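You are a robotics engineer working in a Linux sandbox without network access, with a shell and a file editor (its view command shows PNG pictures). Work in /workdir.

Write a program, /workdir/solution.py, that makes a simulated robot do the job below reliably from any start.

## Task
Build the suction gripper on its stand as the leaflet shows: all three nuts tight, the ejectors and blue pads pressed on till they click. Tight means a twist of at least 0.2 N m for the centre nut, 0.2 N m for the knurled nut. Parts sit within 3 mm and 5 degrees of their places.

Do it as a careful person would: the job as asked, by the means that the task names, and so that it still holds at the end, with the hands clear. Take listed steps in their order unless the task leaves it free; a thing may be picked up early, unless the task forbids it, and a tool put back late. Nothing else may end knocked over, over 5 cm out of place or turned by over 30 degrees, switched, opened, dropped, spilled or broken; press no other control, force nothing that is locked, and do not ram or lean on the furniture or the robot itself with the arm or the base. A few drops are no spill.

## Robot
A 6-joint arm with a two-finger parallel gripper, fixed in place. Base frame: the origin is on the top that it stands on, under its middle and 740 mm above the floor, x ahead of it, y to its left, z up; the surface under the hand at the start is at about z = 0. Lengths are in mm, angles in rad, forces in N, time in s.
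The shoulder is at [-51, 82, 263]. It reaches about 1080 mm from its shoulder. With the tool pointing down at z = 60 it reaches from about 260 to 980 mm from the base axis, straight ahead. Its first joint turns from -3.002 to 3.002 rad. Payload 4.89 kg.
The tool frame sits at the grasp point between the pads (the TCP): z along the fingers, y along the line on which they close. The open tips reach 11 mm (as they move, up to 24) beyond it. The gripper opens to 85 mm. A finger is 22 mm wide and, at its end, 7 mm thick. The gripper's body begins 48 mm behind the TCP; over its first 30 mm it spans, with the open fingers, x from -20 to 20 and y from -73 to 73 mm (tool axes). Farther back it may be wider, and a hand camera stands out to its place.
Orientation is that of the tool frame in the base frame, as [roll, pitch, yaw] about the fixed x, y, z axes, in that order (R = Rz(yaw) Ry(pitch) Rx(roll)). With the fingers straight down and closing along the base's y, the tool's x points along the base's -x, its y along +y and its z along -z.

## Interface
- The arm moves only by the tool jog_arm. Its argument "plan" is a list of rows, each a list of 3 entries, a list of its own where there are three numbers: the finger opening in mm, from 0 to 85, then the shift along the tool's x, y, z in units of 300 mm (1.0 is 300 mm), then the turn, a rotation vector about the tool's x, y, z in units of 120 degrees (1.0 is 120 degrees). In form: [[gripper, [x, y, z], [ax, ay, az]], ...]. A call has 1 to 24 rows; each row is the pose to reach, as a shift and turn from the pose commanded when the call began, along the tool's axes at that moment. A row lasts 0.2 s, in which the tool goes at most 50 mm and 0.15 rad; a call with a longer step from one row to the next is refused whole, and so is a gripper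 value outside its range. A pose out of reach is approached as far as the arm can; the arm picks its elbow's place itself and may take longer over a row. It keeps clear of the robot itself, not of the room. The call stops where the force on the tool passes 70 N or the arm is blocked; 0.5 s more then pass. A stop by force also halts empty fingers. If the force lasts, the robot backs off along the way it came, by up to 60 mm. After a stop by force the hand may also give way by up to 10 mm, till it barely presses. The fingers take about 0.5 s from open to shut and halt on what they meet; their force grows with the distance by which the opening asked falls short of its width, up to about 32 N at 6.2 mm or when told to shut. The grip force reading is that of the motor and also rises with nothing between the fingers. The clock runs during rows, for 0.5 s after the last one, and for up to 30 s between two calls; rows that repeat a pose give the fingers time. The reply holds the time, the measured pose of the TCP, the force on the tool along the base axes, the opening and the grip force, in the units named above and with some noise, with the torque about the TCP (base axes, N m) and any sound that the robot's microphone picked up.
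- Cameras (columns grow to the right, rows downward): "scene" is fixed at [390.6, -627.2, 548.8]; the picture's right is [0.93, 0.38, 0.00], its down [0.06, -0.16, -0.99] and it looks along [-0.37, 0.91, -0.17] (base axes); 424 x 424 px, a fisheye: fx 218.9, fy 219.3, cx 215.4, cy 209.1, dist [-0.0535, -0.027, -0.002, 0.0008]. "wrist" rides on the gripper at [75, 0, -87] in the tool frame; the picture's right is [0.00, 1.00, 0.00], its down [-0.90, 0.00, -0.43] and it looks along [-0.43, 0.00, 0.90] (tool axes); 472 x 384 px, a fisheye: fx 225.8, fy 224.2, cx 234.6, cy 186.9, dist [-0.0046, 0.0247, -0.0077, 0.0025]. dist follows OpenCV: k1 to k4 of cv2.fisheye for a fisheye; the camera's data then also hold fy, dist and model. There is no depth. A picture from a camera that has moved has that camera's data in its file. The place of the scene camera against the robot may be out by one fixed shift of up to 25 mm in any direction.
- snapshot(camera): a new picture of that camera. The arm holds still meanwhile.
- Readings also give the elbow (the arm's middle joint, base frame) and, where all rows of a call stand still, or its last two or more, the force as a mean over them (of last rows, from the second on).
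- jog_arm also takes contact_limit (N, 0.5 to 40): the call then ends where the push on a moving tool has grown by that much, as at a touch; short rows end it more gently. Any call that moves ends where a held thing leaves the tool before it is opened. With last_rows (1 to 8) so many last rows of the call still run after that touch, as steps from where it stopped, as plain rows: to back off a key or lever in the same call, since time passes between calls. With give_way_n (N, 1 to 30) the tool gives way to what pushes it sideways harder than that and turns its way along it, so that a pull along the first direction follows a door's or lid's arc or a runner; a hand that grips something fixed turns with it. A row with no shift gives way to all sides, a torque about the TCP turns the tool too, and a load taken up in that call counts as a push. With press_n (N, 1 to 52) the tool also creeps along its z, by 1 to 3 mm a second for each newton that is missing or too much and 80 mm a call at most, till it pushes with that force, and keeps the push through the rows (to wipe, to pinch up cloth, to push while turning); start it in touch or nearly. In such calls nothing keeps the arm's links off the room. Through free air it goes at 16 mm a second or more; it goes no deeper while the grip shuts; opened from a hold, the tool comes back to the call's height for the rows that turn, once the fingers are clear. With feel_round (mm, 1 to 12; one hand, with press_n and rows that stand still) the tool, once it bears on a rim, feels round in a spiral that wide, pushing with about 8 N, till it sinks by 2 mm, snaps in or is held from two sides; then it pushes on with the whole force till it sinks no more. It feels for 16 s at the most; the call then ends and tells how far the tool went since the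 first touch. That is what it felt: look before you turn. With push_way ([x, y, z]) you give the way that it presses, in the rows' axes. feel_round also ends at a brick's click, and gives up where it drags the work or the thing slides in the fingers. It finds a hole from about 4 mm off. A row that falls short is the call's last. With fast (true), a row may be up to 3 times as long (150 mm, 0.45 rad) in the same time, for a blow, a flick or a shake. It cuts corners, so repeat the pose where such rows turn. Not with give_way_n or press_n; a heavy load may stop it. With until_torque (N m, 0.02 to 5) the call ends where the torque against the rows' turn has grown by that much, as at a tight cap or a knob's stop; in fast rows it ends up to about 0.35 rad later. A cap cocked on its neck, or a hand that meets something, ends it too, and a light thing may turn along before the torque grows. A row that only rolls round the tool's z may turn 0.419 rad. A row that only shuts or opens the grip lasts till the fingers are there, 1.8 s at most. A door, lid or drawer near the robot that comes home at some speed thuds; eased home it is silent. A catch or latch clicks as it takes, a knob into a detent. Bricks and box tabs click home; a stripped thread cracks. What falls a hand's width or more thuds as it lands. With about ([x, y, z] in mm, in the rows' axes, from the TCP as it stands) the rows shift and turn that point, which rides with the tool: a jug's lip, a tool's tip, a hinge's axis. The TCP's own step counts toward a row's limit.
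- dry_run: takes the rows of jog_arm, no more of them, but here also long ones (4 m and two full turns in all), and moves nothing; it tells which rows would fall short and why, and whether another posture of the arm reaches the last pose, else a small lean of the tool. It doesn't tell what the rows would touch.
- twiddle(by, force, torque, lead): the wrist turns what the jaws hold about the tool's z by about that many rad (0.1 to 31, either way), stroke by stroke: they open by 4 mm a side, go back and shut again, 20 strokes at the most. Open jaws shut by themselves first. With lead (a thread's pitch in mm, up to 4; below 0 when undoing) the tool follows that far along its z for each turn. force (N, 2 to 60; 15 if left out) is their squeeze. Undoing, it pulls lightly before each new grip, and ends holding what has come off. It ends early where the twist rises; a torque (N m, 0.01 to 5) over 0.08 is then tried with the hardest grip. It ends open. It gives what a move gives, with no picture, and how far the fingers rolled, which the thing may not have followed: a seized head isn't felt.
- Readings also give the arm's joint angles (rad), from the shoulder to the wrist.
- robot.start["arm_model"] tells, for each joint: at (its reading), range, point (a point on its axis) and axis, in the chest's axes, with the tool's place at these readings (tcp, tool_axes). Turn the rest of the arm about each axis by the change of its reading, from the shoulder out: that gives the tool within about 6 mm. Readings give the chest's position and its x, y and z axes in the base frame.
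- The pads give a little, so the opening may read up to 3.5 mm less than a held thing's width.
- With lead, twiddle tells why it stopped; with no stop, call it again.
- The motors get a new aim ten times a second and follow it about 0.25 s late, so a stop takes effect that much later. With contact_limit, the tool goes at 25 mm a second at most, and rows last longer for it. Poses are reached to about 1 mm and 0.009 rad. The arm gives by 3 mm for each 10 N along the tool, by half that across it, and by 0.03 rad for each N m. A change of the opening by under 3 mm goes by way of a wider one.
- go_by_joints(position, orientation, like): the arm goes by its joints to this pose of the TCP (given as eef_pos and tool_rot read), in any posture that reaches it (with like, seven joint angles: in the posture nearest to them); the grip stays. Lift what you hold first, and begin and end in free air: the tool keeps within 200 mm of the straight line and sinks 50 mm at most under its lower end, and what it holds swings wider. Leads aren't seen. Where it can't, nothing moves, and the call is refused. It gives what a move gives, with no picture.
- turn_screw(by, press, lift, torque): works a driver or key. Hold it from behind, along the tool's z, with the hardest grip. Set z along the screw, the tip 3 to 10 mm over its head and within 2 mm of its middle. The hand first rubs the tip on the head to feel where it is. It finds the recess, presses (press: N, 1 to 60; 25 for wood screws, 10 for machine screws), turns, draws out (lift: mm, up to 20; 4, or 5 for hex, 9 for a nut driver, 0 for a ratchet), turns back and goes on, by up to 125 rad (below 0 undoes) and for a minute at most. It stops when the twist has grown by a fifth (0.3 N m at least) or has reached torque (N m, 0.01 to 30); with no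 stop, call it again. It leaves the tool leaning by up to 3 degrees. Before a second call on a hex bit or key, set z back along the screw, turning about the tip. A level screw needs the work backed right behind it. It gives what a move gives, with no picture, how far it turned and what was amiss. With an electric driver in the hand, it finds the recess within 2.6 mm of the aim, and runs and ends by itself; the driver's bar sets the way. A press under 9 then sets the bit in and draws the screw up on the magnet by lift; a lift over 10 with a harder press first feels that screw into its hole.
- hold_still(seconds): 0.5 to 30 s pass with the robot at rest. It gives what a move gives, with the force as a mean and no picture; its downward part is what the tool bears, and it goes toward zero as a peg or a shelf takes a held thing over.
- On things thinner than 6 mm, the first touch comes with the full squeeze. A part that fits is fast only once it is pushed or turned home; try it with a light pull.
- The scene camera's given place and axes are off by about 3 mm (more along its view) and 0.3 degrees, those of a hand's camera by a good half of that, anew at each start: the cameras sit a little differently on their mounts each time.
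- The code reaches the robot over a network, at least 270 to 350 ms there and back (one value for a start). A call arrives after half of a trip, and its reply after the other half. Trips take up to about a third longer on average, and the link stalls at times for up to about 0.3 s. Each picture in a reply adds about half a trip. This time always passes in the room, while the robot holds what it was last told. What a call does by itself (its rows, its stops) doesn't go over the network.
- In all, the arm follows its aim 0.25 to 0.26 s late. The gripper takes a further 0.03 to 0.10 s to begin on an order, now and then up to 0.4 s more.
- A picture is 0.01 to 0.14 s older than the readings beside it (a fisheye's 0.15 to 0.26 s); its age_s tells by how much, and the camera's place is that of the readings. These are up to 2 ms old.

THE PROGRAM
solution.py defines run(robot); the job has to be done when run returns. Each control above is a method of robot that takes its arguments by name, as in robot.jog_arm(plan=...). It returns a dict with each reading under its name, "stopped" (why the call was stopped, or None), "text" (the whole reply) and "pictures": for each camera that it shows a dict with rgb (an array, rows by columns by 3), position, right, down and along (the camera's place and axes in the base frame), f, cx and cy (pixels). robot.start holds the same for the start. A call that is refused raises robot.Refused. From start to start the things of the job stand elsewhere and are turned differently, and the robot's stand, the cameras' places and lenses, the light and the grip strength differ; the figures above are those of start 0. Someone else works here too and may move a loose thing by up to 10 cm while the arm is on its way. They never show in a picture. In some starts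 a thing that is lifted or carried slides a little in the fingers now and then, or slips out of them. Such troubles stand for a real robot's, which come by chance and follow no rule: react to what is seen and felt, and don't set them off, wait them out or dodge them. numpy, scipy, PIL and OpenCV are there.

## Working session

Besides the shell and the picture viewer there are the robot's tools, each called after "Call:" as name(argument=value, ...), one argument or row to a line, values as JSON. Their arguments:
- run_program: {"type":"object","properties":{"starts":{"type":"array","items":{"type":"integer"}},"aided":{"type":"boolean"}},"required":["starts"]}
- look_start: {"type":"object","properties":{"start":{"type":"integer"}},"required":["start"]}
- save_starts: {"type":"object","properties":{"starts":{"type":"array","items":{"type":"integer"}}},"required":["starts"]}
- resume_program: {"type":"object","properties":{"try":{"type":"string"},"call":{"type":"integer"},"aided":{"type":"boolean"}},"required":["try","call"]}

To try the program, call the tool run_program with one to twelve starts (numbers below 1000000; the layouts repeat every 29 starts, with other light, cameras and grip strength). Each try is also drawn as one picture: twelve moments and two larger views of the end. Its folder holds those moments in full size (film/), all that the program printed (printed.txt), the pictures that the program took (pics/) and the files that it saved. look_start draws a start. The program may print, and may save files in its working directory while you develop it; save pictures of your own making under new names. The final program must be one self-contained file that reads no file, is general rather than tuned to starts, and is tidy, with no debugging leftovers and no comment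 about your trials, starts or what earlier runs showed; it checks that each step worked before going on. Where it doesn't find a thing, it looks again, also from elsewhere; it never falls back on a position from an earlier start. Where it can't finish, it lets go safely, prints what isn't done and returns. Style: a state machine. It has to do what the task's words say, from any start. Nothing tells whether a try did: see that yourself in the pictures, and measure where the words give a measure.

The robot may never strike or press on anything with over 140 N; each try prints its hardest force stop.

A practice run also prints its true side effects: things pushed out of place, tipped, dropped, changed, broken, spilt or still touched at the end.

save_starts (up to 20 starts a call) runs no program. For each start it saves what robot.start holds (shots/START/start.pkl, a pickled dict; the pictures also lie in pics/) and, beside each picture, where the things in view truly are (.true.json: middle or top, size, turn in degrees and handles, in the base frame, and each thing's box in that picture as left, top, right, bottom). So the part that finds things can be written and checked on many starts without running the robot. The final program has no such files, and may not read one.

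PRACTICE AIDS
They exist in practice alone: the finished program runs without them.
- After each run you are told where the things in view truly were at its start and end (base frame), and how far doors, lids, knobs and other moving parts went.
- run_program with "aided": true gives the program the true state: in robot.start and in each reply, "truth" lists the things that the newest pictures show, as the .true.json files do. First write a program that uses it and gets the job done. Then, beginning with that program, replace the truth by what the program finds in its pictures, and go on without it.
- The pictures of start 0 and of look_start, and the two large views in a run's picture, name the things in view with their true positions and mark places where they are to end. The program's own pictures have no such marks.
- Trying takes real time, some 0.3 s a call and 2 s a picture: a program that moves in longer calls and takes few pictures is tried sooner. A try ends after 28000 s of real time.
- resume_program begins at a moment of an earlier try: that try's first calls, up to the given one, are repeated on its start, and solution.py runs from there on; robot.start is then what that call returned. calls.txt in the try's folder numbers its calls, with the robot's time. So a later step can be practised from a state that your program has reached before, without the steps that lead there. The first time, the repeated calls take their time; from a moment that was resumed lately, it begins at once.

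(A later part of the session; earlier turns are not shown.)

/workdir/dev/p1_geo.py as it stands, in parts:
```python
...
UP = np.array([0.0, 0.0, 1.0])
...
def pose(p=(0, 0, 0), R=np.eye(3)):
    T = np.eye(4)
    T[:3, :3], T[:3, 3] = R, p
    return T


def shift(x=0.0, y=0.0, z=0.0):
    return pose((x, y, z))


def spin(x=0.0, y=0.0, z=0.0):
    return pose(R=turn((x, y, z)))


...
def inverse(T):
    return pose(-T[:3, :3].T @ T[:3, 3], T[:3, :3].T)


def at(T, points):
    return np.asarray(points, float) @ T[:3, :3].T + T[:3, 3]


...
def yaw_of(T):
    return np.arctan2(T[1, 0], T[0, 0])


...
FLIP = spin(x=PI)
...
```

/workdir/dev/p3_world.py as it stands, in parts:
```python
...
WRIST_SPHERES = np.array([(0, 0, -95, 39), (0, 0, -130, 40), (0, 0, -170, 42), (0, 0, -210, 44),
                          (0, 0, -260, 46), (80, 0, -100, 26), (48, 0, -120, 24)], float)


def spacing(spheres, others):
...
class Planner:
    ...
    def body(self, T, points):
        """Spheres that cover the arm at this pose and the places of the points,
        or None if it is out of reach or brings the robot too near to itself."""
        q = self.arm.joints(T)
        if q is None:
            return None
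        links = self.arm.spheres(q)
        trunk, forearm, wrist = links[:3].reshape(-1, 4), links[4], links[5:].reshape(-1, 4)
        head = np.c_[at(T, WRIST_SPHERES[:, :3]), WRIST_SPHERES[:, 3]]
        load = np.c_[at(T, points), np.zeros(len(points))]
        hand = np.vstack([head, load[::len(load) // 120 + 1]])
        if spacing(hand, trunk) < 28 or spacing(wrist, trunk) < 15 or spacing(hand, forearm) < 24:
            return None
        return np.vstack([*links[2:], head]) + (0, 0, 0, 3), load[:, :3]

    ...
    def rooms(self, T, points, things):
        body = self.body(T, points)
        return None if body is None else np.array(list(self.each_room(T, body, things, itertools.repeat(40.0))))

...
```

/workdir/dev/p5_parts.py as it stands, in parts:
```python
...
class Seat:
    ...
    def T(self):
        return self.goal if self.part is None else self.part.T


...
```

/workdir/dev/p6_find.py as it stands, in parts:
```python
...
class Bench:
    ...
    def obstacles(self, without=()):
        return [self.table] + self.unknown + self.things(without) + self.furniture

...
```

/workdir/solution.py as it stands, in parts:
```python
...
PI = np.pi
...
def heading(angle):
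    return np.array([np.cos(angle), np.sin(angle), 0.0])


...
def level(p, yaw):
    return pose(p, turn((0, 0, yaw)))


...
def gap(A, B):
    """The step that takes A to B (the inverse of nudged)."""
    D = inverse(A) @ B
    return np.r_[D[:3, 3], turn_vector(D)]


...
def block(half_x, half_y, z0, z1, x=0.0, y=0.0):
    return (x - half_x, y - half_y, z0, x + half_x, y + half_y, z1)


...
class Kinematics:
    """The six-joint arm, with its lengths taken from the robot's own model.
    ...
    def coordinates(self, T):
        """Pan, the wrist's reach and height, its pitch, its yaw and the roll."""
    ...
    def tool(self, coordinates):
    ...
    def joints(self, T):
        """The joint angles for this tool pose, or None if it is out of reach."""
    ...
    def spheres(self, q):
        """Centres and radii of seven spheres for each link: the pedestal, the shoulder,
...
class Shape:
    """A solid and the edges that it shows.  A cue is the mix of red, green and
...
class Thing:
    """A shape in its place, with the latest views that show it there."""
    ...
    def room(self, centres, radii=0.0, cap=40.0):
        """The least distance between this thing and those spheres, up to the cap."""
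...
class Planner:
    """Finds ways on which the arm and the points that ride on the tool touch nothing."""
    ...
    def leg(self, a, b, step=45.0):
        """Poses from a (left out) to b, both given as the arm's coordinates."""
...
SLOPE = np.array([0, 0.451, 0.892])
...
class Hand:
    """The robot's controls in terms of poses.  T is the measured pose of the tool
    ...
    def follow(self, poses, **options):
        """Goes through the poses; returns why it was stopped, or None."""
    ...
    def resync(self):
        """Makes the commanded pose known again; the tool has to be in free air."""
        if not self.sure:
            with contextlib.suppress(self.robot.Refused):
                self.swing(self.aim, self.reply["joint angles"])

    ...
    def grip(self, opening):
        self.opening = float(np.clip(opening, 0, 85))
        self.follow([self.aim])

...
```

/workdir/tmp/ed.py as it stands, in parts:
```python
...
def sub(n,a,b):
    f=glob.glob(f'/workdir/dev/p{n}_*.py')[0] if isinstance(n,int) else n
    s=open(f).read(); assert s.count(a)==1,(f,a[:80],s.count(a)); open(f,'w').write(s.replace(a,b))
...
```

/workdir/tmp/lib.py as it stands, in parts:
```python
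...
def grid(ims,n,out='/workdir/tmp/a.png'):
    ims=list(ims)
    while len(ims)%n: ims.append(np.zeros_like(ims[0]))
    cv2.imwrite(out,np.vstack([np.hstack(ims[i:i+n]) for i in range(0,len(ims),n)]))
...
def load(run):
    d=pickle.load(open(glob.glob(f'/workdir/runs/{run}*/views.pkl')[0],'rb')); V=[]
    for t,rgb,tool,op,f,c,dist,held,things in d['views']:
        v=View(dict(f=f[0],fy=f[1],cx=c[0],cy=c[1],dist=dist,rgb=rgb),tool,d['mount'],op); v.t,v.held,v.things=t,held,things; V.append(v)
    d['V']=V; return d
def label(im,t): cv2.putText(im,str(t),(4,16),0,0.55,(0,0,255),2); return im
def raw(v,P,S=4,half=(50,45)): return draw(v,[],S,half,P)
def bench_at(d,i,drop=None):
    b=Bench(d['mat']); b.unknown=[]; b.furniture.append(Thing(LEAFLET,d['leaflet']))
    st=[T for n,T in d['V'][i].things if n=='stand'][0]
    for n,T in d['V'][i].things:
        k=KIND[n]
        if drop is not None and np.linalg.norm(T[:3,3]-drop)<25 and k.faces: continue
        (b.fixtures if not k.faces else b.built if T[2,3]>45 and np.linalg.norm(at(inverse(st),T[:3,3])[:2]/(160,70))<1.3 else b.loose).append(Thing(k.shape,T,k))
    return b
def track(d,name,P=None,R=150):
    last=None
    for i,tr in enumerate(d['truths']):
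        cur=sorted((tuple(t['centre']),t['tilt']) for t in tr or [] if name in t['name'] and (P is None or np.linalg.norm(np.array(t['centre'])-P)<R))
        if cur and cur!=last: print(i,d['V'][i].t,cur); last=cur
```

```bash
cd /workdir && cat > dev/e11.py <<'E'


def run(robot):
    np.set_printoptions(precision=1,suppress=True)
    H=Hand(robot); arm=Kinematics(robot.start); P=Planner(arm,H.aim)
    stud=np.array([512.95,265.36,97.0])-arm.hub; D=np.hypot(*stud[:2]); az=np.arctan2(stud[1],stud[0])
    def coords(rho,s,h,pitch=-1.1):
        lat=arm.offsets[2]+s; pan=az-np.arcsin(lat/D); r=np.sqrt(D*D-lat*lat)-rho
        return np.array([pan,r+arm.wrist*np.cos(pitch),stud[2]+h-arm.wrist*np.sin(pitch),pitch,PI/2,0.0])
    def go(c,step=45): return H.follow(P.leg(arm.coordinates(H.aim),c,step))
    H.grip(20)
    go(coords(0,0,260))
    for rho,s in ((0,0),(0,-30),(0,-60),(0,-90),(0,40),(0,80),(0,127),(0,170),(-40,0),(-70,0),(-70,-40),(40,0),(70,0)):
        go(coords(rho,s,150))
        for h in range(120,-1,-4):
            if h==120: go(coords(rho,s,h),10)
            stop=H.follow([arm.tool(coords(rho,s,h))])
            off=np.linalg.norm(gap(arm.tool(coords(rho,s,h)),H.T)[:3])
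            if stop or 'leant' in H.reply['text'] or off>2.0: break
        print(rho,s,'h',h,'off %.1f'%off,[l[:50] for l in H.reply['text'].splitlines() if 'leant' in l],(stop or '')[:60])
        go(coords(rho,s,150),10); H.resync()
    robot.snapshot(camera='scene')
E
cat dev/p[1-4]_*.py dev/e11.py > solution.py; python3 -m py_compile solution.py
```

```text
(no output)
```

Call:
run_program(
  starts=[0],
)

```text
start 0: the program ran to its end; ended at 158 s after 123 calls; force stops 0; side effects: none; picture: runs/023_start0/film.png
truly, at the start (base frame, mm): flange adapter middle [430.0, 134.0, 10.0], turned -153.0 degrees; cross beam middle [481.0, 24.0, 27.0], turned 31.0 degrees; pad plate middle [280.0, -170.0, 21.0], turned 91.0 degrees; pad plate middle [343.0, 145.0, 29.0], turned 14.0 degrees; centre nut middle [273.0, -63.0, 7.0], turned -145.0 degrees; knurled nut middle [550.0, -23.0, 7.0], turned -171.0 degrees; knurled nut middle [372.0, -153.0, 7.0], turned -44.0 degrees; vacuum ejector middle [615.0, 225.0, 18.0], turned -148.0 degrees; vacuum ejector middle [818.0, 704.0, 18.0], turned -42.0 degrees; suction pad middle [780.0, 408.0, 10.0], turned 164.0 degrees; suction pad middle [627.0, 449.0, 18.0], turned -41.0 degrees; suction pad middle [732.0, 298.0, 10.0], turned -153.0 degrees; suction pad middle [674.0, 352.0, 10.0], turned -32.0 degrees; suction pad middle [580.0, 342.0, 10.0], turned 52.0 degrees; suction pad middle [805.0, 447.0, 10.0], turned 180.0 degrees; suction pad middle [695.0, 690.0, 10.0], turned -29.0 degrees
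truly, at the end (base frame, mm): flange adapter middle [430.0, 134.0, 10.0], turned -153.0 degrees; cross beam middle [481.0, 24.0, 27.0], turned 31.0 degrees; pad plate middle [280.0, -170.0, 21.0], turned 91.0 degrees; pad plate middle [343.0, 145.0, 29.0], turned 14.0 degrees; centre nut middle [273.0, -63.0, 7.0], turned -145.0 degrees; knurled nut middle [550.0, -23.0, 7.0], turned -171.0 degrees; knurled nut middle [372.0, -153.0, 7.0], turned -44.0 degrees; vacuum ejector middle [615.0, 225.0, 18.0], turned -148.0 degrees; vacuum ejector middle [818.0, 704.0, 18.0], turned -42.0 degrees; suction pad middle [780.0, 408.0, 10.0], turned 164.0 degrees; suction pad middle [627.0, 449.0, 18.0], turned -41.0 degrees; suction pad middle [732.0, 298.0, 10.0], turned -153.0 degrees; suction pad middle [674.0, 352.0, 10.0], turned -32.0 degrees; suction pad middle [805.0, 447.0, 10.0], turned 180.0 degrees; suction pad middle [695.0, 690.0, 10.0], turned -29.0 degrees; suction pad middle [704.0, 445.0, 18.0], turned 48.0 degrees
0 0 h 64 off 5.8 ['the forearm leant on something, up to 48 N'] 
0 -30 h 56 off 5.6 ['the forearm leant on something, up to 41 N'] 
0 -60 h 116 off 2.1 [] 
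0 -90 h 104 off 1.2 ['the forearm leant on something, up to 4 N'] 
0 40 h 52 off 3.4 ['the forearm leant on something, up to 26 N'] 
0 80 h 108 off 2.1 [] 
0 127 h 80 off 2.4 [] 
0 170 h 112 off 3.1 [] 
-40 0 h 120 off 2.4 [] 
-70 0 h 120 off 2.4 [] 
-70 -40 h 120 off 2.4 [] 
40 0 h 120 off 3.1 [] 
70 0 h 120 off 2.6 []
```

```bash
cd /workdir && cat > dev/e11.py <<'E'


def run(robot):
    np.set_printoptions(precision=1,suppress=True)
    H=Hand(robot); arm=Kinematics(robot.start); P=Planner(arm,H.aim)
    stud=np.array([512.95,265.36,97.0])-arm.hub; D=np.hypot(*stud[:2]); az=np.arctan2(stud[1],stud[0])
    def coords(rho,s,h,pitch):
        lat=arm.offsets[2]+s; pan=az-np.arcsin(lat/D); r=np.sqrt(D*D-lat*lat)-rho
        return np.array([pan,r+arm.wrist*np.cos(pitch),stud[2]+h-arm.wrist*np.sin(pitch),pitch,PI/2,0.0])
    def go(c,step=45): return H.follow(P.leg(arm.coordinates(H.aim),c,step))
    H.grip(20)
    go(coords(0,0,260,-1.1))
    for rho,s,pitch,top in ((-40,0,-1.1,100),(-75,0,-1.1,130),(-110,0,-1.1,200),(40,0,-1.1,90),(0,70,-1.1,90),(0,100,-1.1,90),(0,127,-1.1,90),(0,160,-1.1,90),(0,127,-1.55,90),(-40,127,-0.6,90),(50,127,-0.6,60)):
        go(coords(rho,s,200,pitch)); go(coords(rho,s,top,pitch),10)
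        for h in range(top,-1,-4):
            stop=H.follow([arm.tool(coords(rho,s,h,pitch))])
            off=np.linalg.norm(gap(arm.tool(coords(rho,s,h,pitch)),H.T)[:3])
            if stop or 'leant' in H.reply['text'] or off>5.0: break
        q=arm.joints(arm.tool(coords(rho,s,h,pitch))); L=arm.spheres(q)
        st=Thing(Shape([block(70, 55, 0, 10)], [(0, 0, 10, 40, 27), (0, 0, 40, 50, 31), (0, 0, 50, 97, 3.9)]+[(s * 19, 0, 50, 81, 3) for s in (-1,1)]),level((512.95,265.36,0),PI/4))
        print(rho,s,pitch,'h',h,'off %.1f'%off,[l[:45] for l in H.reply['text'].splitlines() if 'leant' in l],(stop or '')[:40],'axis dist',[round(float(st.room(l[:,:3],0,200))) for l in L[4:]])
        go(coords(rho,s,200,pitch),10); H.resync()
E
cat dev/p[1-4]_*.py dev/e11.py > solution.py; python3 -m py_compile solution.py
```

```text
(no output)
```

Call:
run_program(
  starts=[0],
)

```text
start 0: the program ran to its end; ended at 246 s after 175 calls; force stops 0; side effects: none; picture: runs/024_start0/film.png
truly, at the start (base frame, mm): flange adapter middle [430.0, 134.0, 10.0], turned -153.0 degrees; cross beam middle [481.0, 24.0, 27.0], turned 31.0 degrees; pad plate middle [280.0, -170.0, 21.0], turned 91.0 degrees; pad plate middle [343.0, 145.0, 29.0], turned 14.0 degrees; centre nut middle [273.0, -63.0, 7.0], turned -145.0 degrees; knurled nut middle [550.0, -23.0, 7.0], turned -171.0 degrees; knurled nut middle [372.0, -153.0, 7.0], turned -44.0 degrees; vacuum ejector middle [615.0, 225.0, 18.0], turned -148.0 degrees; vacuum ejector middle [818.0, 704.0, 18.0], turned -42.0 degrees; suction pad middle [780.0, 408.0, 10.0], turned 164.0 degrees; suction pad middle [627.0, 449.0, 18.0], turned -41.0 degrees; suction pad middle [732.0, 298.0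, 10.0], turned -153.0 degrees; suction pad middle [674.0, 352.0, 10.0], turned -32.0 degrees; suction pad middle [580.0, 342.0, 10.0], turned 52.0 degrees; suction pad middle [805.0, 447.0, 10.0], turned 180.0 degrees; suction pad middle [695.0, 690.0, 10.0], turned -29.0 degrees
truly, at the end (base frame, mm): flange adapter middle [430.0, 134.0, 10.0], turned -153.0 degrees; cross beam middle [481.0, 24.0, 27.0], turned 31.0 degrees; pad plate middle [280.0, -170.0, 21.0], turned 91.0 degrees; pad plate middle [343.0, 145.0, 29.0], turned 14.0 degrees; centre nut middle [273.0, -63.0, 7.0], turned -145.0 degrees; knurled nut middle [550.0, -23.0, 7.0], turned -171.0 degrees; knurled nut middle [372.0, -153.0, 7.0], turned -44.0 degrees; vacuum ejector middle [615.0, 225.0, 18.0], turned -148.0 degrees; vacuum ejector middle [818.0, 704.0, 18.0], turned -42.0 degrees; suction pad middle [780.0, 408.0, 10.0], turned 164.0 degrees; suction pad middle [627.0, 449.0, 18.0], turned -41.0 degrees; suction pad middle [732.0, 298.0, 10.0], turned -153.0 degrees; suction pad middle [674.0, 352.0, 10.0], turned -32.0 degrees; suction pad middle [580.0, 342.0, 10.0], turned 52.0 degrees; suction pad middle [805.0, 447.0, 10.0], turned 180.0 degrees; suction pad middle [695.0, 690.0, 10.0], turned -29.0 degrees
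-40 0 -1.1 h 48 off 2.4 ['the forearm leant on something, up to 14 N']  axis dist [60, 60, 123]
-75 0 -1.1 h 2 off 4.0 ['the forearm leant on something, up to 22 N']  axis dist [57, 57, 87]
-110 0 -1.1 h 0 off 3.6 []  axis dist [84, 90, 97]
40 0 -1.1 h 54 off 3.9 ['the forearm leant on something, up to 61 N']  axis dist [65, 65, 132]
0 70 -1.1 h 42 off 4.2 ['the forearm leant on something, up to 15 N']  axis dist [78, 42, 58]
0 100 -1.1 h 58 off 3.6 ['the forearm leant on something, up to 27 N']  axis dist [112, 58, 44]
0 127 -1.1 h 90 off 5.9 []  axis dist [152, 90, 68]
0 160 -1.1 h 74 off 5.3 []  axis dist [173, 79, 60]
0 127 -1.55 h 90 off 5.2 []  axis dist [152, 90, 65]
-40 127 -0.6 h 90 off 5.5 []  axis dist [157, 97, 77]
50 127 -0.6 h 60 off 12.7 []  axis dist [141, 76, 76]
```

```bash
cd /workdir && grep -n "plan\|SAY\|refresh\|detect" runs/022_start19/log.txt | cut -c1-220 | sed -n 1,44p; echo; n=$(grep -n "can't be grasped" runs/022_start28/log.txt | head -1 | cut -d: -f1); sed -n $((n-8)),$((n+12))p runs/022_start28/log.txt | cut -c1-220; grep -n "plan pad \[63" runs/022_start28/log.txt | head -5 | cut -c1-200
```

```text
20:   91.2 SAY found 16 of 17 parts
24:  142.9 plan pad [606.62 322.99   0.  ] tilt 0 aside True ('cost 0.0 sq 0 flip 0 open 32 back 48 worldlean 0', 'tip', array([0., 0., 6.])) cpu 1.5
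26:  154.7   refresh True [ 0.74 -0.06 -0.   -0.   -0.    0.  ]
37:  174.1   refresh True [-0.36  0.05 -0.    0.    0.   -0.  ]
38:  174.1 SAY put the pad aside
39:  174.1 plan flange adapter [532.08   8.05  -0.  ] tilt 0 aside False ('cost 0.0 sq 1 flip 0 open 68 back 48 worldlean 0', 'tip', array([0., 0., 4.])) cpu 0.4
41:  181.5   refresh True [  1.57  -1.01  -2.03   0.46  -2.63 178.98]
42:  181.5 plan flange adapter [533.95   7.94  -2.03] tilt 2 aside False ('cost 0.0 sq 1 flip 0 open 68 back 48 worldlean 1', 'tip', array([-0., -0.,  4.])) cpu 0.5
44:  184.1   refresh True [ 0.41 -0.04 -0.    0.   -0.    0.12]
59:  208.8 SAY the flange adapter is on
60:  208.8 plan cross beam [464.7  197.24   9.19] tilt 3 aside False ('cost 0.1 sq 1 flip 0 open 52 back 48 worldlean 3', 'tip', array([0., 0., 2.])) cpu 0.2
62:  214.3   refresh True [ 0.09  0.11 -0.11  0.08 -0.11 -0.08]
77:  238.8 SAY the cross beam is on
78:  238.8 plan centre nut [575.48 -54.6   -0.  ] tilt 0 aside False ('cost 0.0 sq 1 flip 0 open 40 back 48 worldlean 0', 'tip', array([0. , 0. , 3.1])) cpu 0.3
80:  242.6   refresh True [ 0.77 -1.4   0.    0.   -0.    0.01]
115:  462.0 SAY the centre nut is on
116:  462.0 plan pad plate [414.29 -74.59  -0.4 ] tilt 0 aside False ('cost 0.9 sq 1 flip 0 open 68 back 48 worldlean 0', 'tip', array([-0., -0.,  3.])) cpu 0.2
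118:  466.9   refresh True [ 0.34  0.39  0.25 -0.21  0.46 -0.  ]
133:  494.7 SAY the pad plate is on
134:  494.7 plan pad plate [ 229.9  -174.54    5.59] tilt 17 aside False False cpu 1.4
135:  494.7 SAY choose: the pad plate can't be grasped
138:  507.5   detect 2 [('pad plate', array([ 229.83, -175.41,    6.58]), 17)]
139:  507.5 plan pad plate [ 229.83 -175.41    6.58] tilt 17 aside False False cpu 1.5
140:  507.5 SAY choose: the pad plate can't be grasped
143:  519.4   detect 2 [('pad plate', array([ 229.82, -175.67,    6.17]), 16)]
144:  519.4 plan pad plate [ 229.82 -175.67    6.17] tilt 16 aside False False cpu 2.0
145:  519.4 SAY choose: the pad plate can't be grasped
148:  534.4   detect 2 [('pad plate', array([ 229.99, -175.5 ,    6.83]), 17)]
149:  534.4 plan pad plate [ 229.99 -175.5     6.83] tilt 17 aside False False cpu 1.7
150:  534.4 SAY choose: the pad plate can't be grasped
153:  548.5   detect 2 [('pad plate', array([ 229.93, -175.57,    6.67]), 17)]
154:  548.5 plan pad plate [ 229.93 -175.57    6.67] tilt 17 aside False False cpu 3.3
155:  548.5 SAY choose: the pad plate can't be grasped
158:  566.1   detect 2 [('pad plate', array([ 230.3 , -175.22,    7.21]), 17)]
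159:  566.1 plan pad plate [ 230.3  -175.22    7.21] tilt 17 aside False False cpu 2.8
160:  566.1 SAY choose: the pad plate can't be grasped
163:  582.8   detect 2 [('pad plate', array([ 229.97, -175.55,    6.93]), 17)]
164:  582.8 plan pad plate [ 229.97 -175.55    6.93] tilt 17 aside False False cpu 2.6
165:  582.8 SAY choose: the pad plate can't be grasped
168:  599.4   detect 2 [('pad plate', array([ 230.51, -175.33,    7.83]), 17)]
169:  599.4 plan pad plate [ 230.51 -175.33    7.83] tilt 17 aside False False cpu 1.7
170:  599.4 SAY choose: the pad plate can't be grasped
173:  613.8   detect 2 [('pad plate', array([ 230.38, -175.21,    7.17]), 17)]
174:  613.8 plan pad plate [ 230.38 -175.21    7.17] tilt 17 aside False False cpu 1.5

 1544.0   press 6 {} off [ 0.58 -0.01  5.34] tilt 0.3 yaw -0.0 F [ 0.13 -0.05  2.45]
 1546.0     reply ['heard: snap']
 1546.0   press 18 {} off [ 0.47 -0.49 -0.96] tilt 0.3 yaw 0.1 F [-0.78  0.45 12.57]
 1547.2   press 2 {} off [ 0.47 -0.49 -0.96] tilt 0.3 yaw -0.0 F [ 1.44 -0.87  5.86]
 1549.9     look 165
 1549.9   height -0.4687946323850696
 1549.9 SAY the pad is on
 1549.9 plan pad [831.68 555.42  -0.  ] tilt 0 aside False False cpu 2.2
 1549.9 SAY choose: the pad can't be grasped
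 1561.0     look 166
 1568.6     look 167
 1568.6   detect 2 [('pad', array([830.15, 554.77,  -0.  ]), 0)]
 1568.6 plan pad [830.15 554.77  -0.  ] tilt 0 aside False False cpu 3.6
 1568.6 SAY choose: the pad can't be grasped
 1582.1     look 168
 1586.5     look 169
 1586.5   detect 2 [('pad', array([830.54, 554.74,   0.  ]), 0)]
 1586.5 plan pad [830.54 554.74   0.  ] tilt 0 aside False False cpu 2.5
 1586.5 SAY choose: the pad can't be grasped
 1598.5     look 170
 1603.1     look 171
104:  269.2 plan pad [634.74 308.62  21.74] tilt 178 aside True ('cost 7.9 sq 0 flip 0 open 25 back 48 worldlean 29', 'tip', array([ 1.8 , -1.04, 14.97])) cpu 2.7
149:  339.7 plan pad [634.52 308.36  21.74] tilt 178 aside True ('cost 7.9 sq 0 flip 0 open 25 back 48 worldlean 29', 'tip', array([ 1.8 , -1.04, 14.97])) cpu 1.9
```

```bash
cd /workdir && cat > tmp/t1.py <<'E'
exec(open('/workdir/tmp/lib.py').read())
ims=[]
d=load('022_start28'); V=d['V']
print(at(inverse(d['leaflet']),(830.5,554.7,0)), at(inverse(d['mat']),(830.5,554.7,0)))
track(d,'pad',np.array([830,555,10]),40)
for i in (166,167,169): ims.append(label(raw(V[i],(830,555,10),2,(117,100)),i))
d=load('022_start19'); V=d['V']
I=[i for i,v in enumerate(V) if 495<v.t<540]
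for i in I[:3]: ims.append(label(raw(V[i],(230,-175,10),2,(117,100)),i))
print([(t['name'],t['centre'],t['tilt'],t['yaw']) for t in d['truths'][I[0]] if np.linalg.norm(np.array(t['centre'])-(230,-175,0))<150])
print([(n,T[:3,3],np.degrees(yaw_of(T))) for n,T in V[I[2]].things if np.linalg.norm(T[:3,3]-(230,-175,0))<200])
grid(ims,3)
E
OMP_NUM_THREADS=1 python3 tmp/t1.py | cut -c1-600 | head -50; grep -n "pad \[83\|pad \[82" runs/022_start28/log.txt | head -4 | cut -c1-200
```

```text
[ 515.46 -205.75   -0.23] [473.82 -71.9   -0.06]
17 111.3 [((830.0, 555.0, 10.0), 0)]
[('pad plate', [227.0, -170.0, 28.0], 18, -55.0), ('knurled nut', [262.0, -196.0, 7.0], 0, -96.0)]
[('knurled nut', array([ 261.9 , -194.68,   -0.  ]), np.float64(44.18694620173578))]
574: 1486.1 plan pad [829.26 331.51   0.  ] tilt 0 aside False ('cost 3.5 sq 0 flip 0 open 32 back 72 worldlean 19', 'tip', array([ 2.6 , -1.5 ,  6.52])) cpu 7.1
608: 1549.9 plan pad [831.68 555.42  -0.  ] tilt 0 aside False False cpu 2.2
613: 1568.6 plan pad [830.15 554.77  -0.  ] tilt 0 aside False False cpu 3.6
618: 1586.5 plan pad [830.54 554.74   0.  ] tilt 0 aside False False cpu 2.5
```

View /workdir/tmp/a.png

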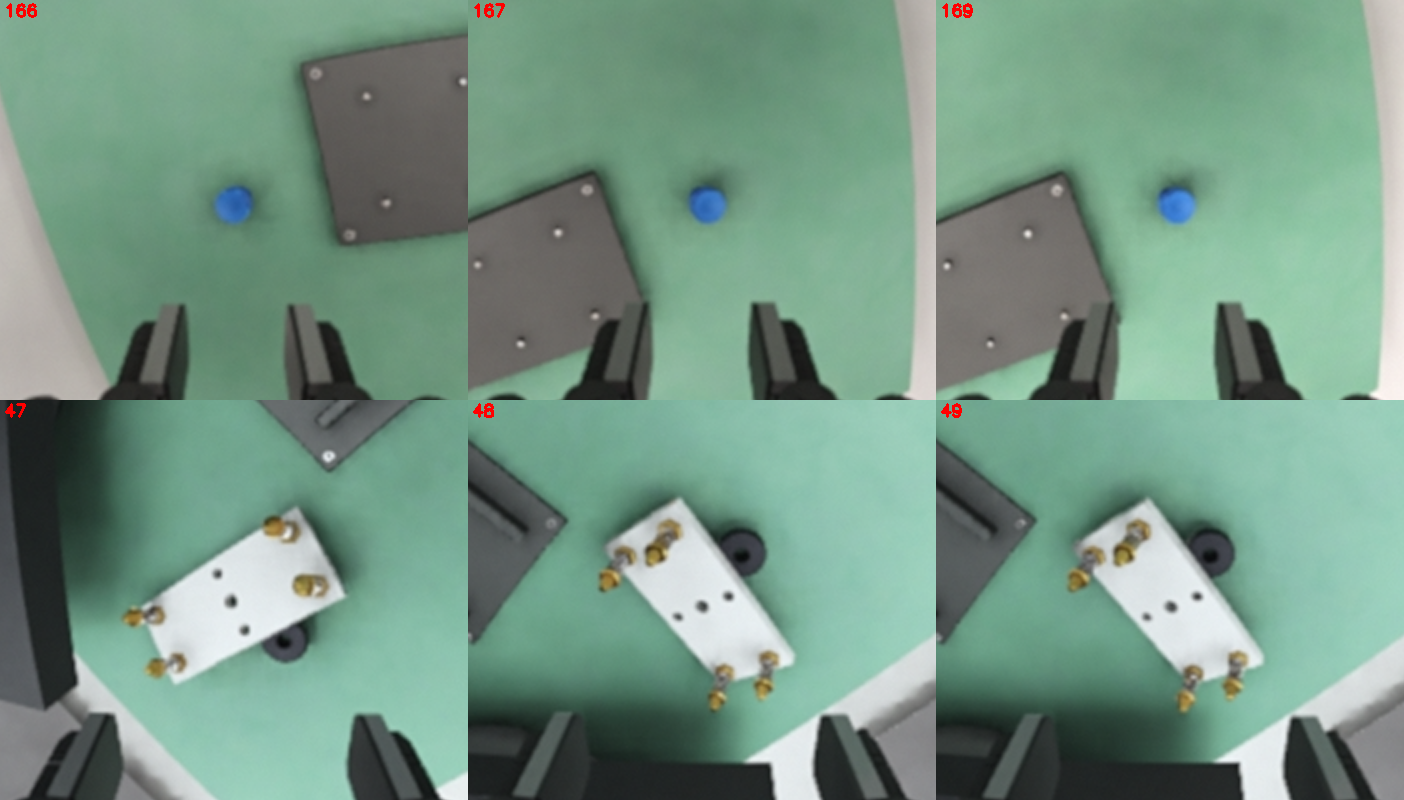

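```bash
cd /workdir && python3 - <<'E'
exec(open('/workdir/tmp/ed.py').read())
sub(3,'''        return np.vstack([*links[2:], head]) + (0, 0, 0, 3), load[:, :3]''','''        links[2:, :, 3] += CASINGS[:, None]
        return np.vstack([*links[2:], head + (0, 0, 0, 3)]), load[:, :3]''')
sub(3,'''                          (0, 0, -260, 46), (80, 0, -100, 26), (48, 0, -120, 24)], float)
''','''                          (0, 0, -260, 46), (80, 0, -100, 26), (48, 0, -120, 24)], float)
CASINGS = np.array([12, 12, 21, 3, 3])      # berth given to each link from the upper arm on
''')
E
cat tmp/ed.py; cat tmp/gp.py; cat > tmp/t1.py <<'E'
exec(open('/workdir/tmp/lib.py').read())
d=load('022_start28'); V=d['V']; arm=Kinematics(d['start']); b=bench_at(d,169)
print(arm.hub,arm.upper,arm.fore,arm.wrist,arm.hand)
P=Planner(arm,pose(at(d['mat'], (0, -150, 250)), FLIP[:3, :3]))
p=np.array([830.5,554.7,0]); az=np.arctan2(*(p-arm.hub)[1::-1])
for lean in np.arange(0,1.3,0.17):
  for daz in (0,0.4,-0.4):
    T=pose(p+10*UP,(spin(z=az+daz)@spin(y=-lean)@FLIP)[:3,:3])@shift(z=-20)
    q=arm.joints(T); c=arm.coordinates(T)
    r=None if q is None else P.rooms(T,np.zeros((0,3)),b.obstacles())
    print(round(lean,2),daz,q,None if r is None else r.min())
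E
OMP_NUM_THREADS=1 python3 tmp/t1.py | cut -c1-600 | head -50
```

```text
import glob
def sub(n,a,b):
    f=glob.glob(f'/workdir/dev/p{n}_*.py')[0] if isinstance(n,int) else n
    s=open(f).read(); assert s.count(a)==1,(f,a[:80],s.count(a)); open(f,'w').write(s.replace(a,b))
def span(n,a,z,b):
    f=glob.glob(f'/workdir/dev/p{n}_*.py')[0]
    s=open(f).read(); assert s.count(a)==1,(f,a,s.count(a)); i=s.index(a); j=s.index(z,i+1) if z else len(s); open(f,'w').write(s[:i]+b+s[j:])
exec(open('/workdir/tmp/lib.py').read())
import time,types
W=pickle.load(open('/workdir/tmp/worlds.pkl','rb'))
KIND={k.name:k for k in FINDING_ORDER+[STANDS]}
def make(w):
    J=Job.__new__(Job); J.arm=Kinematics(w['start']); b=J.bench=Bench(w['M']); b.unknown=[]
    b.furniture.append(Thing(LEAFLET,w['L']))
    for n,T in w['things']:
        k=KIND[n]; (b.loose if k.faces else b.fixtures).append(Thing(k.shape,T,k))
    J.planner=Planner(J.arm,pose(at(b.mat,(0,-150,250)),FLIP[:3,:3]))
    home=level(at(b.mat,(0,-170,330)),yaw_of(b.mat)-PI/2)@FLIP
    J.hand=types.SimpleNamespace(mount=NOM,aim=home,width=85,opening=85,reply={'joint angles':[0]*7,'time_s':0})
    J.grasper=Grasper(J.planner,b,J.hand); J.seats=leaflet_order(b.fixtures[0]); J.hints=[];J.shunned=[];J.bad_spots=[];J.held=None;J.setbacks=0
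    return J
def sim(r):
    J=make(W[r]); b=J.bench; H=J.hand; out=[]; t0=time.process_time(); n=0
    def go(T,tag):
        way=J.way_to(T)
        if way is None: out.append('NOWAY '+tag)
        H.aim=T; return len(way or [])
    rows=0
    while n<45:
        n+=1; t=time.process_time()
        try: st=J.choose()
        except Setback as e:
            out.append('SETBACK '+str(e)); J.hints=[]; s=J.seat; s.done=True; s.part=Thing(s.kind.shape,s.T,s.kind); b.built.append(s.part); continue
        if st==J.finish: break
        if st==J.search:
            out.append('missing '+J.seat.kind.name); s=J.seat; s.done=True; s.part=Thing(s.kind.shape,s.T,s.kind); b.built.append(s.part); continue
        g,p=J.grasp,J.part; T=p.T@g.tool; H.opening=H.width=g.opening
        if g.flipped!=J.arm.flipped:
            H.follow=lambda way:setattr(H,'aim',way[-1]); H.swing=lambda T,j:(setattr(H,'aim',T),H.reply.update({'joint angles':[0,0,0,0,0,-1 if g.flipped else 1,0]}))
            try: J.take_posture(g.flipped); out.append('FLIP' if g.flipped else 'unflip')
            except Setback as e: out.append(str(e).upper()); J.arm.flipped=g.flipped
        rows+=go(T@shift(z=-g.back),'pick '+p.kind.name); b.loose.remove(p); J.held=inverse(g.tool); H.aim=T@g.way_out[-1]
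        tag=f"{p.kind.name[:5]}{g.cost:.1f}"
        if J.aside or not g.square:
            spot=J.free_spot(p,g,J.held)
            if spot is None: out.append('NOSPOT '+tag); spot=p.T
            rows+=go(shift(z=40)@spot@g.tool,'aside'); p.T=spot; b.loose.append(p); H.aim=spot@g.tool@shift(z=-55)
            out.append(('EARLY ' if J.aside else 'regrasp ')+tag)
        else:
            goal=J.grasper.seating(J.seat,g.width,J.held); s=J.seat
            rows+=go(shift(z=s.kind.entry+24)@goal@g.tool,'seat '+p.kind.name); s.done=True; s.part=p; p.T=s.goal; b.built.append(p); H.aim=shift(z=55)@goal@g.tool
            if g.cost>1: out.append(tag)
        J.held=None
        if time.process_time()-t>25: out.append('slow%.0f'%(time.process_time()-t))
    print(r,'cpu %.0f'%(time.process_time()-t0),'rows',rows,out,flush=True)
if __name__=='__main__':
    import multiprocessing as mp
    rs=[r for r in RUNS if r in W and (len(sys.argv)<2 or r.split('start')[1] in sys.argv[1:])]
    with mp.Pool(2) as p: p.map(sim,rs,1)
[ 60.9  -0.3 262.8] 425.0091950953208 392.02266080239684 99.91679999999998 242.01575322978834
0.0 0 None None
0.0 0.4 None None
0.0 -0.4 None None
0.17 0 [0.48 1.37 0.45 1.99 1.55 3.  ] -44.12020301818848
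0.17 0.4 [0.46 1.38 0.42 1.94 1.48 2.58] -43.88749694824219
0.17 -0.4 [ 0.5   1.39  0.41  1.96  1.62 -2.87] -47.77674674987793
0.34 0 [0.47 1.25 0.77 2.36 1.52 2.99] -30.326175689697266
0.34 0.4 [0.43 1.27 0.73 2.28 1.38 2.57] -29.15851593017578
0.34 -0.4 [ 0.51  1.28  0.72  2.32  1.66 -2.87] -34.59437561035156
0.51 0 [0.46 1.21 0.95 2.67 1.49 3.  ] -25.06985855102539
0.51 0.4 [0.4  1.22 0.91 2.56 1.28 2.58] -22.22116470336914
0.51 -0.4 [ 0.52  1.24  0.89  2.62  1.71 -2.88] -29.90264892578125
0.68 0 [0.45 1.22 1.07 2.96 1.46 3.01] -25.226078033447266
0.68 0.4 [0.38 1.23 1.03 2.82 1.18 2.61] -19.795429229736328
0.68 -0.4 [ 0.54  1.25  1.    2.9   1.77 -2.9 ] -30.87987518310547
0.85 0 None None
0.85 0.4 [0.35 1.26 1.08 3.07 1.08 2.66] -38.92805480957031
0.85 -0.4 [ 0.55  1.29  1.04  3.16  1.81 -2.92] -36.48540496826172
1.02 0 None None
1.02 0.4 [0.33 1.33 1.08 3.31 0.99 2.73] -42.27654838562012
1.02 -0.4 [ 0.56  1.36  1.03  3.39  1.86 -2.96] -51.508026123046875
1.19 0 None None
1.19 0.4 [0.31 1.43 1.01 3.53 0.92 2.83] -54.05856513977051
1.19 -0.4 [ 0.57  1.46  0.97  3.59  1.89 -3.01] -65.5594482421875
```

```bash
cd /workdir && cat > tmp/t1.py <<'E'
exec(open('/workdir/tmp/lib.py').read())
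d=load('022_start28'); V=d['V']; arm=Kinematics(d['start']); b=bench_at(d,169); M=inverse(d['mat'])
print('base',at(M,(0,0,0)),'leaf',at(M,d['leaflet'][:3,3]),np.degrees(yaw_of(M@d['leaflet'])),'stand',at(M,b.fixtures[0].T[:3,3]),np.degrees(yaw_of(M@b.fixtures[0].T)))
P=Planner(arm,pose(at(d['mat'], (0, -150, 250)), FLIP[:3, :3]))
p=np.array([830.5,554.7,0]); az=np.arctan2(*(p-arm.hub)[1::-1]); res=[]
obs=b.obstacles()
for fl in (0,1):
 arm.flipped=fl
 for lean in np.arange(0,1.4,0.17):
  for daz in np.arange(-3,3.1,0.26):
    T=pose(p+10*UP,(spin(z=az+daz)@spin(y=-lean)@FLIP)[:3,:3])@shift(z=-20)
    q=arm.joints(T)
    if q is None: continue
    L=arm.spheres(q); rr=[min((t.room(l[:,:3],l[:,3],90),t.kind.name if t.kind else 'f%d'%k) for k,t in enumerate(obs)) for l in L[2:]]
    res.append((min(r[0]-c for r,c in zip(rr,CASINGS)),fl,round(lean,2),round(daz,2),[(round(r[0]),r[1]) for r in rr],q))
for r in sorted(res,key=lambda r:-r[0])[:8]: print(r)
print(len(obs))
E
OMP_NUM_THREADS=1 python3 tmp/t1.py | cut -c1-600 | head -50
```

```text
base [-505.73  122.8    -0.06] leaf [-59.24  82.66   0.18] 5.590902207794723 stand [  -5.26 -103.19   -0.06] -0.12113676022951295
(np.float64(-19.373416900634766), 0, np.float64(0.68), np.float64(0.64), [(-7, 'f23'), (90, 'beam rest'), (30, 'pad'), (34, 'pad'), (53, 'pad')], array([0.34, 1.25, 0.94, 2.65, 1.05, 2.34]))
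(np.float64(-20.029048919677734), 0, np.float64(0.68), np.float64(0.38), [(-8, 'f23'), (90, 'beam rest'), (8, 'pad'), (11, 'pad'), (37, 'pad plate')], array([0.38, 1.22, 1.03, 2.84, 1.19, 2.63]))
(np.float64(-20.405517578125), 1, np.float64(1.36), np.float64(0.12), [(-8, 'f23'), (90, 'beam rest'), (9, 'pad'), (13, 'pad'), (5, 'pad tray')], array([ 0.39,  1.22,  1.03,  0.45, -1.22, -0.08]))
(np.float64(-21.870738983154297), 0, np.float64(0.85), np.float64(0.64), [(-10, 'f23'), (90, 'beam rest'), (10, 'pad'), (11, 'pad'), (19, 'pad plate')], array([0.31, 1.28, 1.  , 2.86, 0.91, 2.39]))
(np.float64(-21.92612075805664), 1, np.float64(1.19), np.float64(0.12), [(-10, 'f23'), (90, 'beam rest'), (50, 'pad'), (58, 'pad'), (41, 'pad plate')], array([ 0.39,  1.23,  0.89,  0.15, -1.25, -0.14]))
(np.float64(-21.973125457763672), 0, np.float64(0.51), np.float64(0.64), [(-10, 'f23'), (90, 'beam rest'), (57, 'pad'), (70, 'pad'), (90, 'beam rest')], array([0.38, 1.25, 0.83, 2.42, 1.18, 2.32]))
(np.float64(-22.075359344482422), 1, np.float64(1.36), np.float64(0.38), [(-10, 'f23'), (90, 'beam rest'), (37, 'pad'), (42, 'pad'), (5, 'pad tray')], array([ 0.3 ,  1.29,  0.88,  0.33, -0.89, -0.17]))
(np.float64(-22.176158905029297), 0, np.float64(0.68), np.float64(0.9), [(-10, 'f23'), (90, 'beam rest'), (54, 'pad'), (66, 'pad'), (66, 'pad')], array([0.32, 1.29, 0.79, 2.37, 0.94, 2.02]))
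24
```

```bash
cd /workdir && cat > tmp/t1.py <<'E'
exec(open('/workdir/tmp/lib.py').read())
d=load('022_start28')
print(repr(d['leaflet'].round(4).tolist()))
for tr in d['truths']:
    for t in tr or []:
        if 'leaf' in t['name']: print(t); sys.exit()
E
OMP_NUM_THREADS=1 python3 tmp/t1.py | cut -c1-600 | head
```

```text
[[0.6351, -0.7724, 0.0, 344.197], [0.7724, 0.6351, 0.0, 287.2194], [-0.0, -0.0, 1.0, 0.2382], [0.0, 0.0, 0.0, 1.0]]
{'name': 'leaflet', 'centre': [272.0, 346.0, 132.0], 'size': [420.0, 193.0, 265.0], 'yaw': 51.0, 'tilt': 0, 'foot_top_z': [0.0, 265.0]}
```

```bash
cd /workdir && cat > dev/e12.py <<'E'


def run(robot):
    np.set_printoptions(precision=1,suppress=True)
    H=Hand(robot); arm=Kinematics(robot.start); P=Planner(arm,H.aim)
    L=np.array([[0.6351, -0.7724, 0.0, 344.197], [0.7724, 0.6351, 0.0, 287.2194], [-0.0, -0.0, 1.0, 0.2382], [0.0, 0.0, 0.0, 1.0]])
    board=at(L,np.array([(x,0,0)+s*SLOPE for x in np.arange(-210,211,5) for s in np.arange(100,298,4)]))
    def coords(pan,lift,elbow=0.4,pitch=-1.3):
        r=arm.upper*np.sin(lift)+arm.fore*np.sin(lift+elbow); h=arm.upper*np.cos(lift)+arm.fore*np.cos(lift+elbow)
        return np.array([pan,r+arm.wrist*np.cos(pitch),h-arm.wrist*np.sin(pitch),pitch,PI/2,0.0])
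    def go(c,step=45): return H.follow(P.leg(arm.coordinates(H.aim),c,step))
    H.grip(20)
    for pan in (0.35,0.45,0.55,0.7):
        go(coords(pan,0.9))
        for lift in np.arange(0.9,1.5,0.015):
            stop=H.follow([arm.tool(coords(pan,lift))])
            if stop or 'leant' in H.reply['text']: break
        q=np.array(H.reply['joint angles'])[[0,1,3,4,5,6]]; S=arm.spheres(q)
        a=arm.hub+arm.offsets[1]*heading(q[0]+PI/2); b=S[2][-1,:3]
        pts=a+np.linspace(0,1,86)[:,None]*(b-a); D=np.linalg.norm(pts[:,None]-board,axis=2); i,j=np.unravel_index(D.argmin(),D.shape)
        print(pan,'lift %.3f/%.3f'%(lift,q[1]),[l[:55] for l in H.reply['text'].splitlines() if 'leant' in l],(stop or '')[:60],'axis dist %.0f at %.2f'%(D.min(),i/85),at(inverse(L),board[j]),at(inverse(L),pts[i]))
        go(coords(pan,0.9),20); H.resync()
E
cat dev/p[1-4]_*.py dev/e12.py > solution.py; python3 -m py_compile solution.py
```

```text
(no output)
```

Call:
run_program(
  starts=[28],
)

```text
start 28: the program ran to its end; ended at 178 s after 154 calls; force stops 0; side effects: none; picture: runs/025_start28/film.png
truly, at the start (base frame, mm): flange adapter middle [581.0, 130.0, 10.0], turned 88.0 degrees; cross beam middle [634.0, 74.0, 33.0], turned 45.0 degrees; pad plate middle [468.0, -49.0, 21.0], turned -139.0 degrees; pad plate middle [318.0, -249.0, 21.0], turned 173.0 degrees; centre nut middle [443.0, -156.0, 7.0], turned -116.0 degrees; knurled nut middle [382.0, 89.0, 7.0], turned -164.0 degrees; knurled nut middle [448.0, 41.0, 7.0], turned -71.0 degrees; vacuum ejector middle [699.0, 61.0, 18.0], turned -178.0 degrees; vacuum ejector middle [646.0, 199.0, 18.0], turned 175.0 degrees; suction pad middle [630.0, 286.0, 10.0], turned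 -143.0 degrees; suction pad middle [511.0, 324.0, 10.0], turned 33.0 degrees; suction pad middle [682.0, 256.0, 10.0], turned -144.0 degrees; suction pad middle [714.0, 415.0, 18.0], turned -49.0 degrees; suction pad middle [634.0, 308.0, 10.0], turned 1.0 degrees; suction pad middle [706.0, 361.0, 18.0], turned -76.0 degrees; suction pad middle [829.0, 331.0, 10.0], turned -71.0 degrees
truly, at the end (base frame, mm): flange adapter middle [581.0, 130.0, 10.0], turned 88.0 degrees; cross beam middle [634.0, 74.0, 33.0], turned 45.0 degrees; pad plate middle [468.0, -49.0, 21.0], turned -139.0 degrees; pad plate middle [318.0, -249.0, 21.0], turned 173.0 degrees; centre nut middle [443.0, -156.0, 7.0], turned -116.0 degrees; knurled nut middle [382.0, 89.0, 7.0], turned -164.0 degrees; knurled nut middle [448.0, 41.0, 7.0], turned -71.0 degrees; vacuum ejector middle [699.0, 61.0, 18.0], turned -178.0 degrees; vacuum ejector middle [646.0, 199.0, 18.0], turned 175.0 degrees; suction pad middle [511.0, 324.0, 10.0], turned 33.0 degrees
0.35 lift 1.485/1.487 []  axis dist 43 at 0.27 [-210.   129.9  256.9] [-233.1   96.8  272.2]
0.45 lift 1.485/1.487 []  axis dist 32 at 0.32 [-210.   131.7  260.5] [-221.9  105.   273.9]
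0.55 lift 1.410/1.414 ['the upper arm leant on something, up to 6 N']  axis dist 28 at 0.35 [-210.   133.5  264. ] [-216.9  118.3  286. ]
0.7 lift 1.320/1.323 ['the upper arm leant on something, up to 10 N']  axis dist 41 at 0.39 [-210.   133.5  264. ] [-219.4  142.5  303. ]
```

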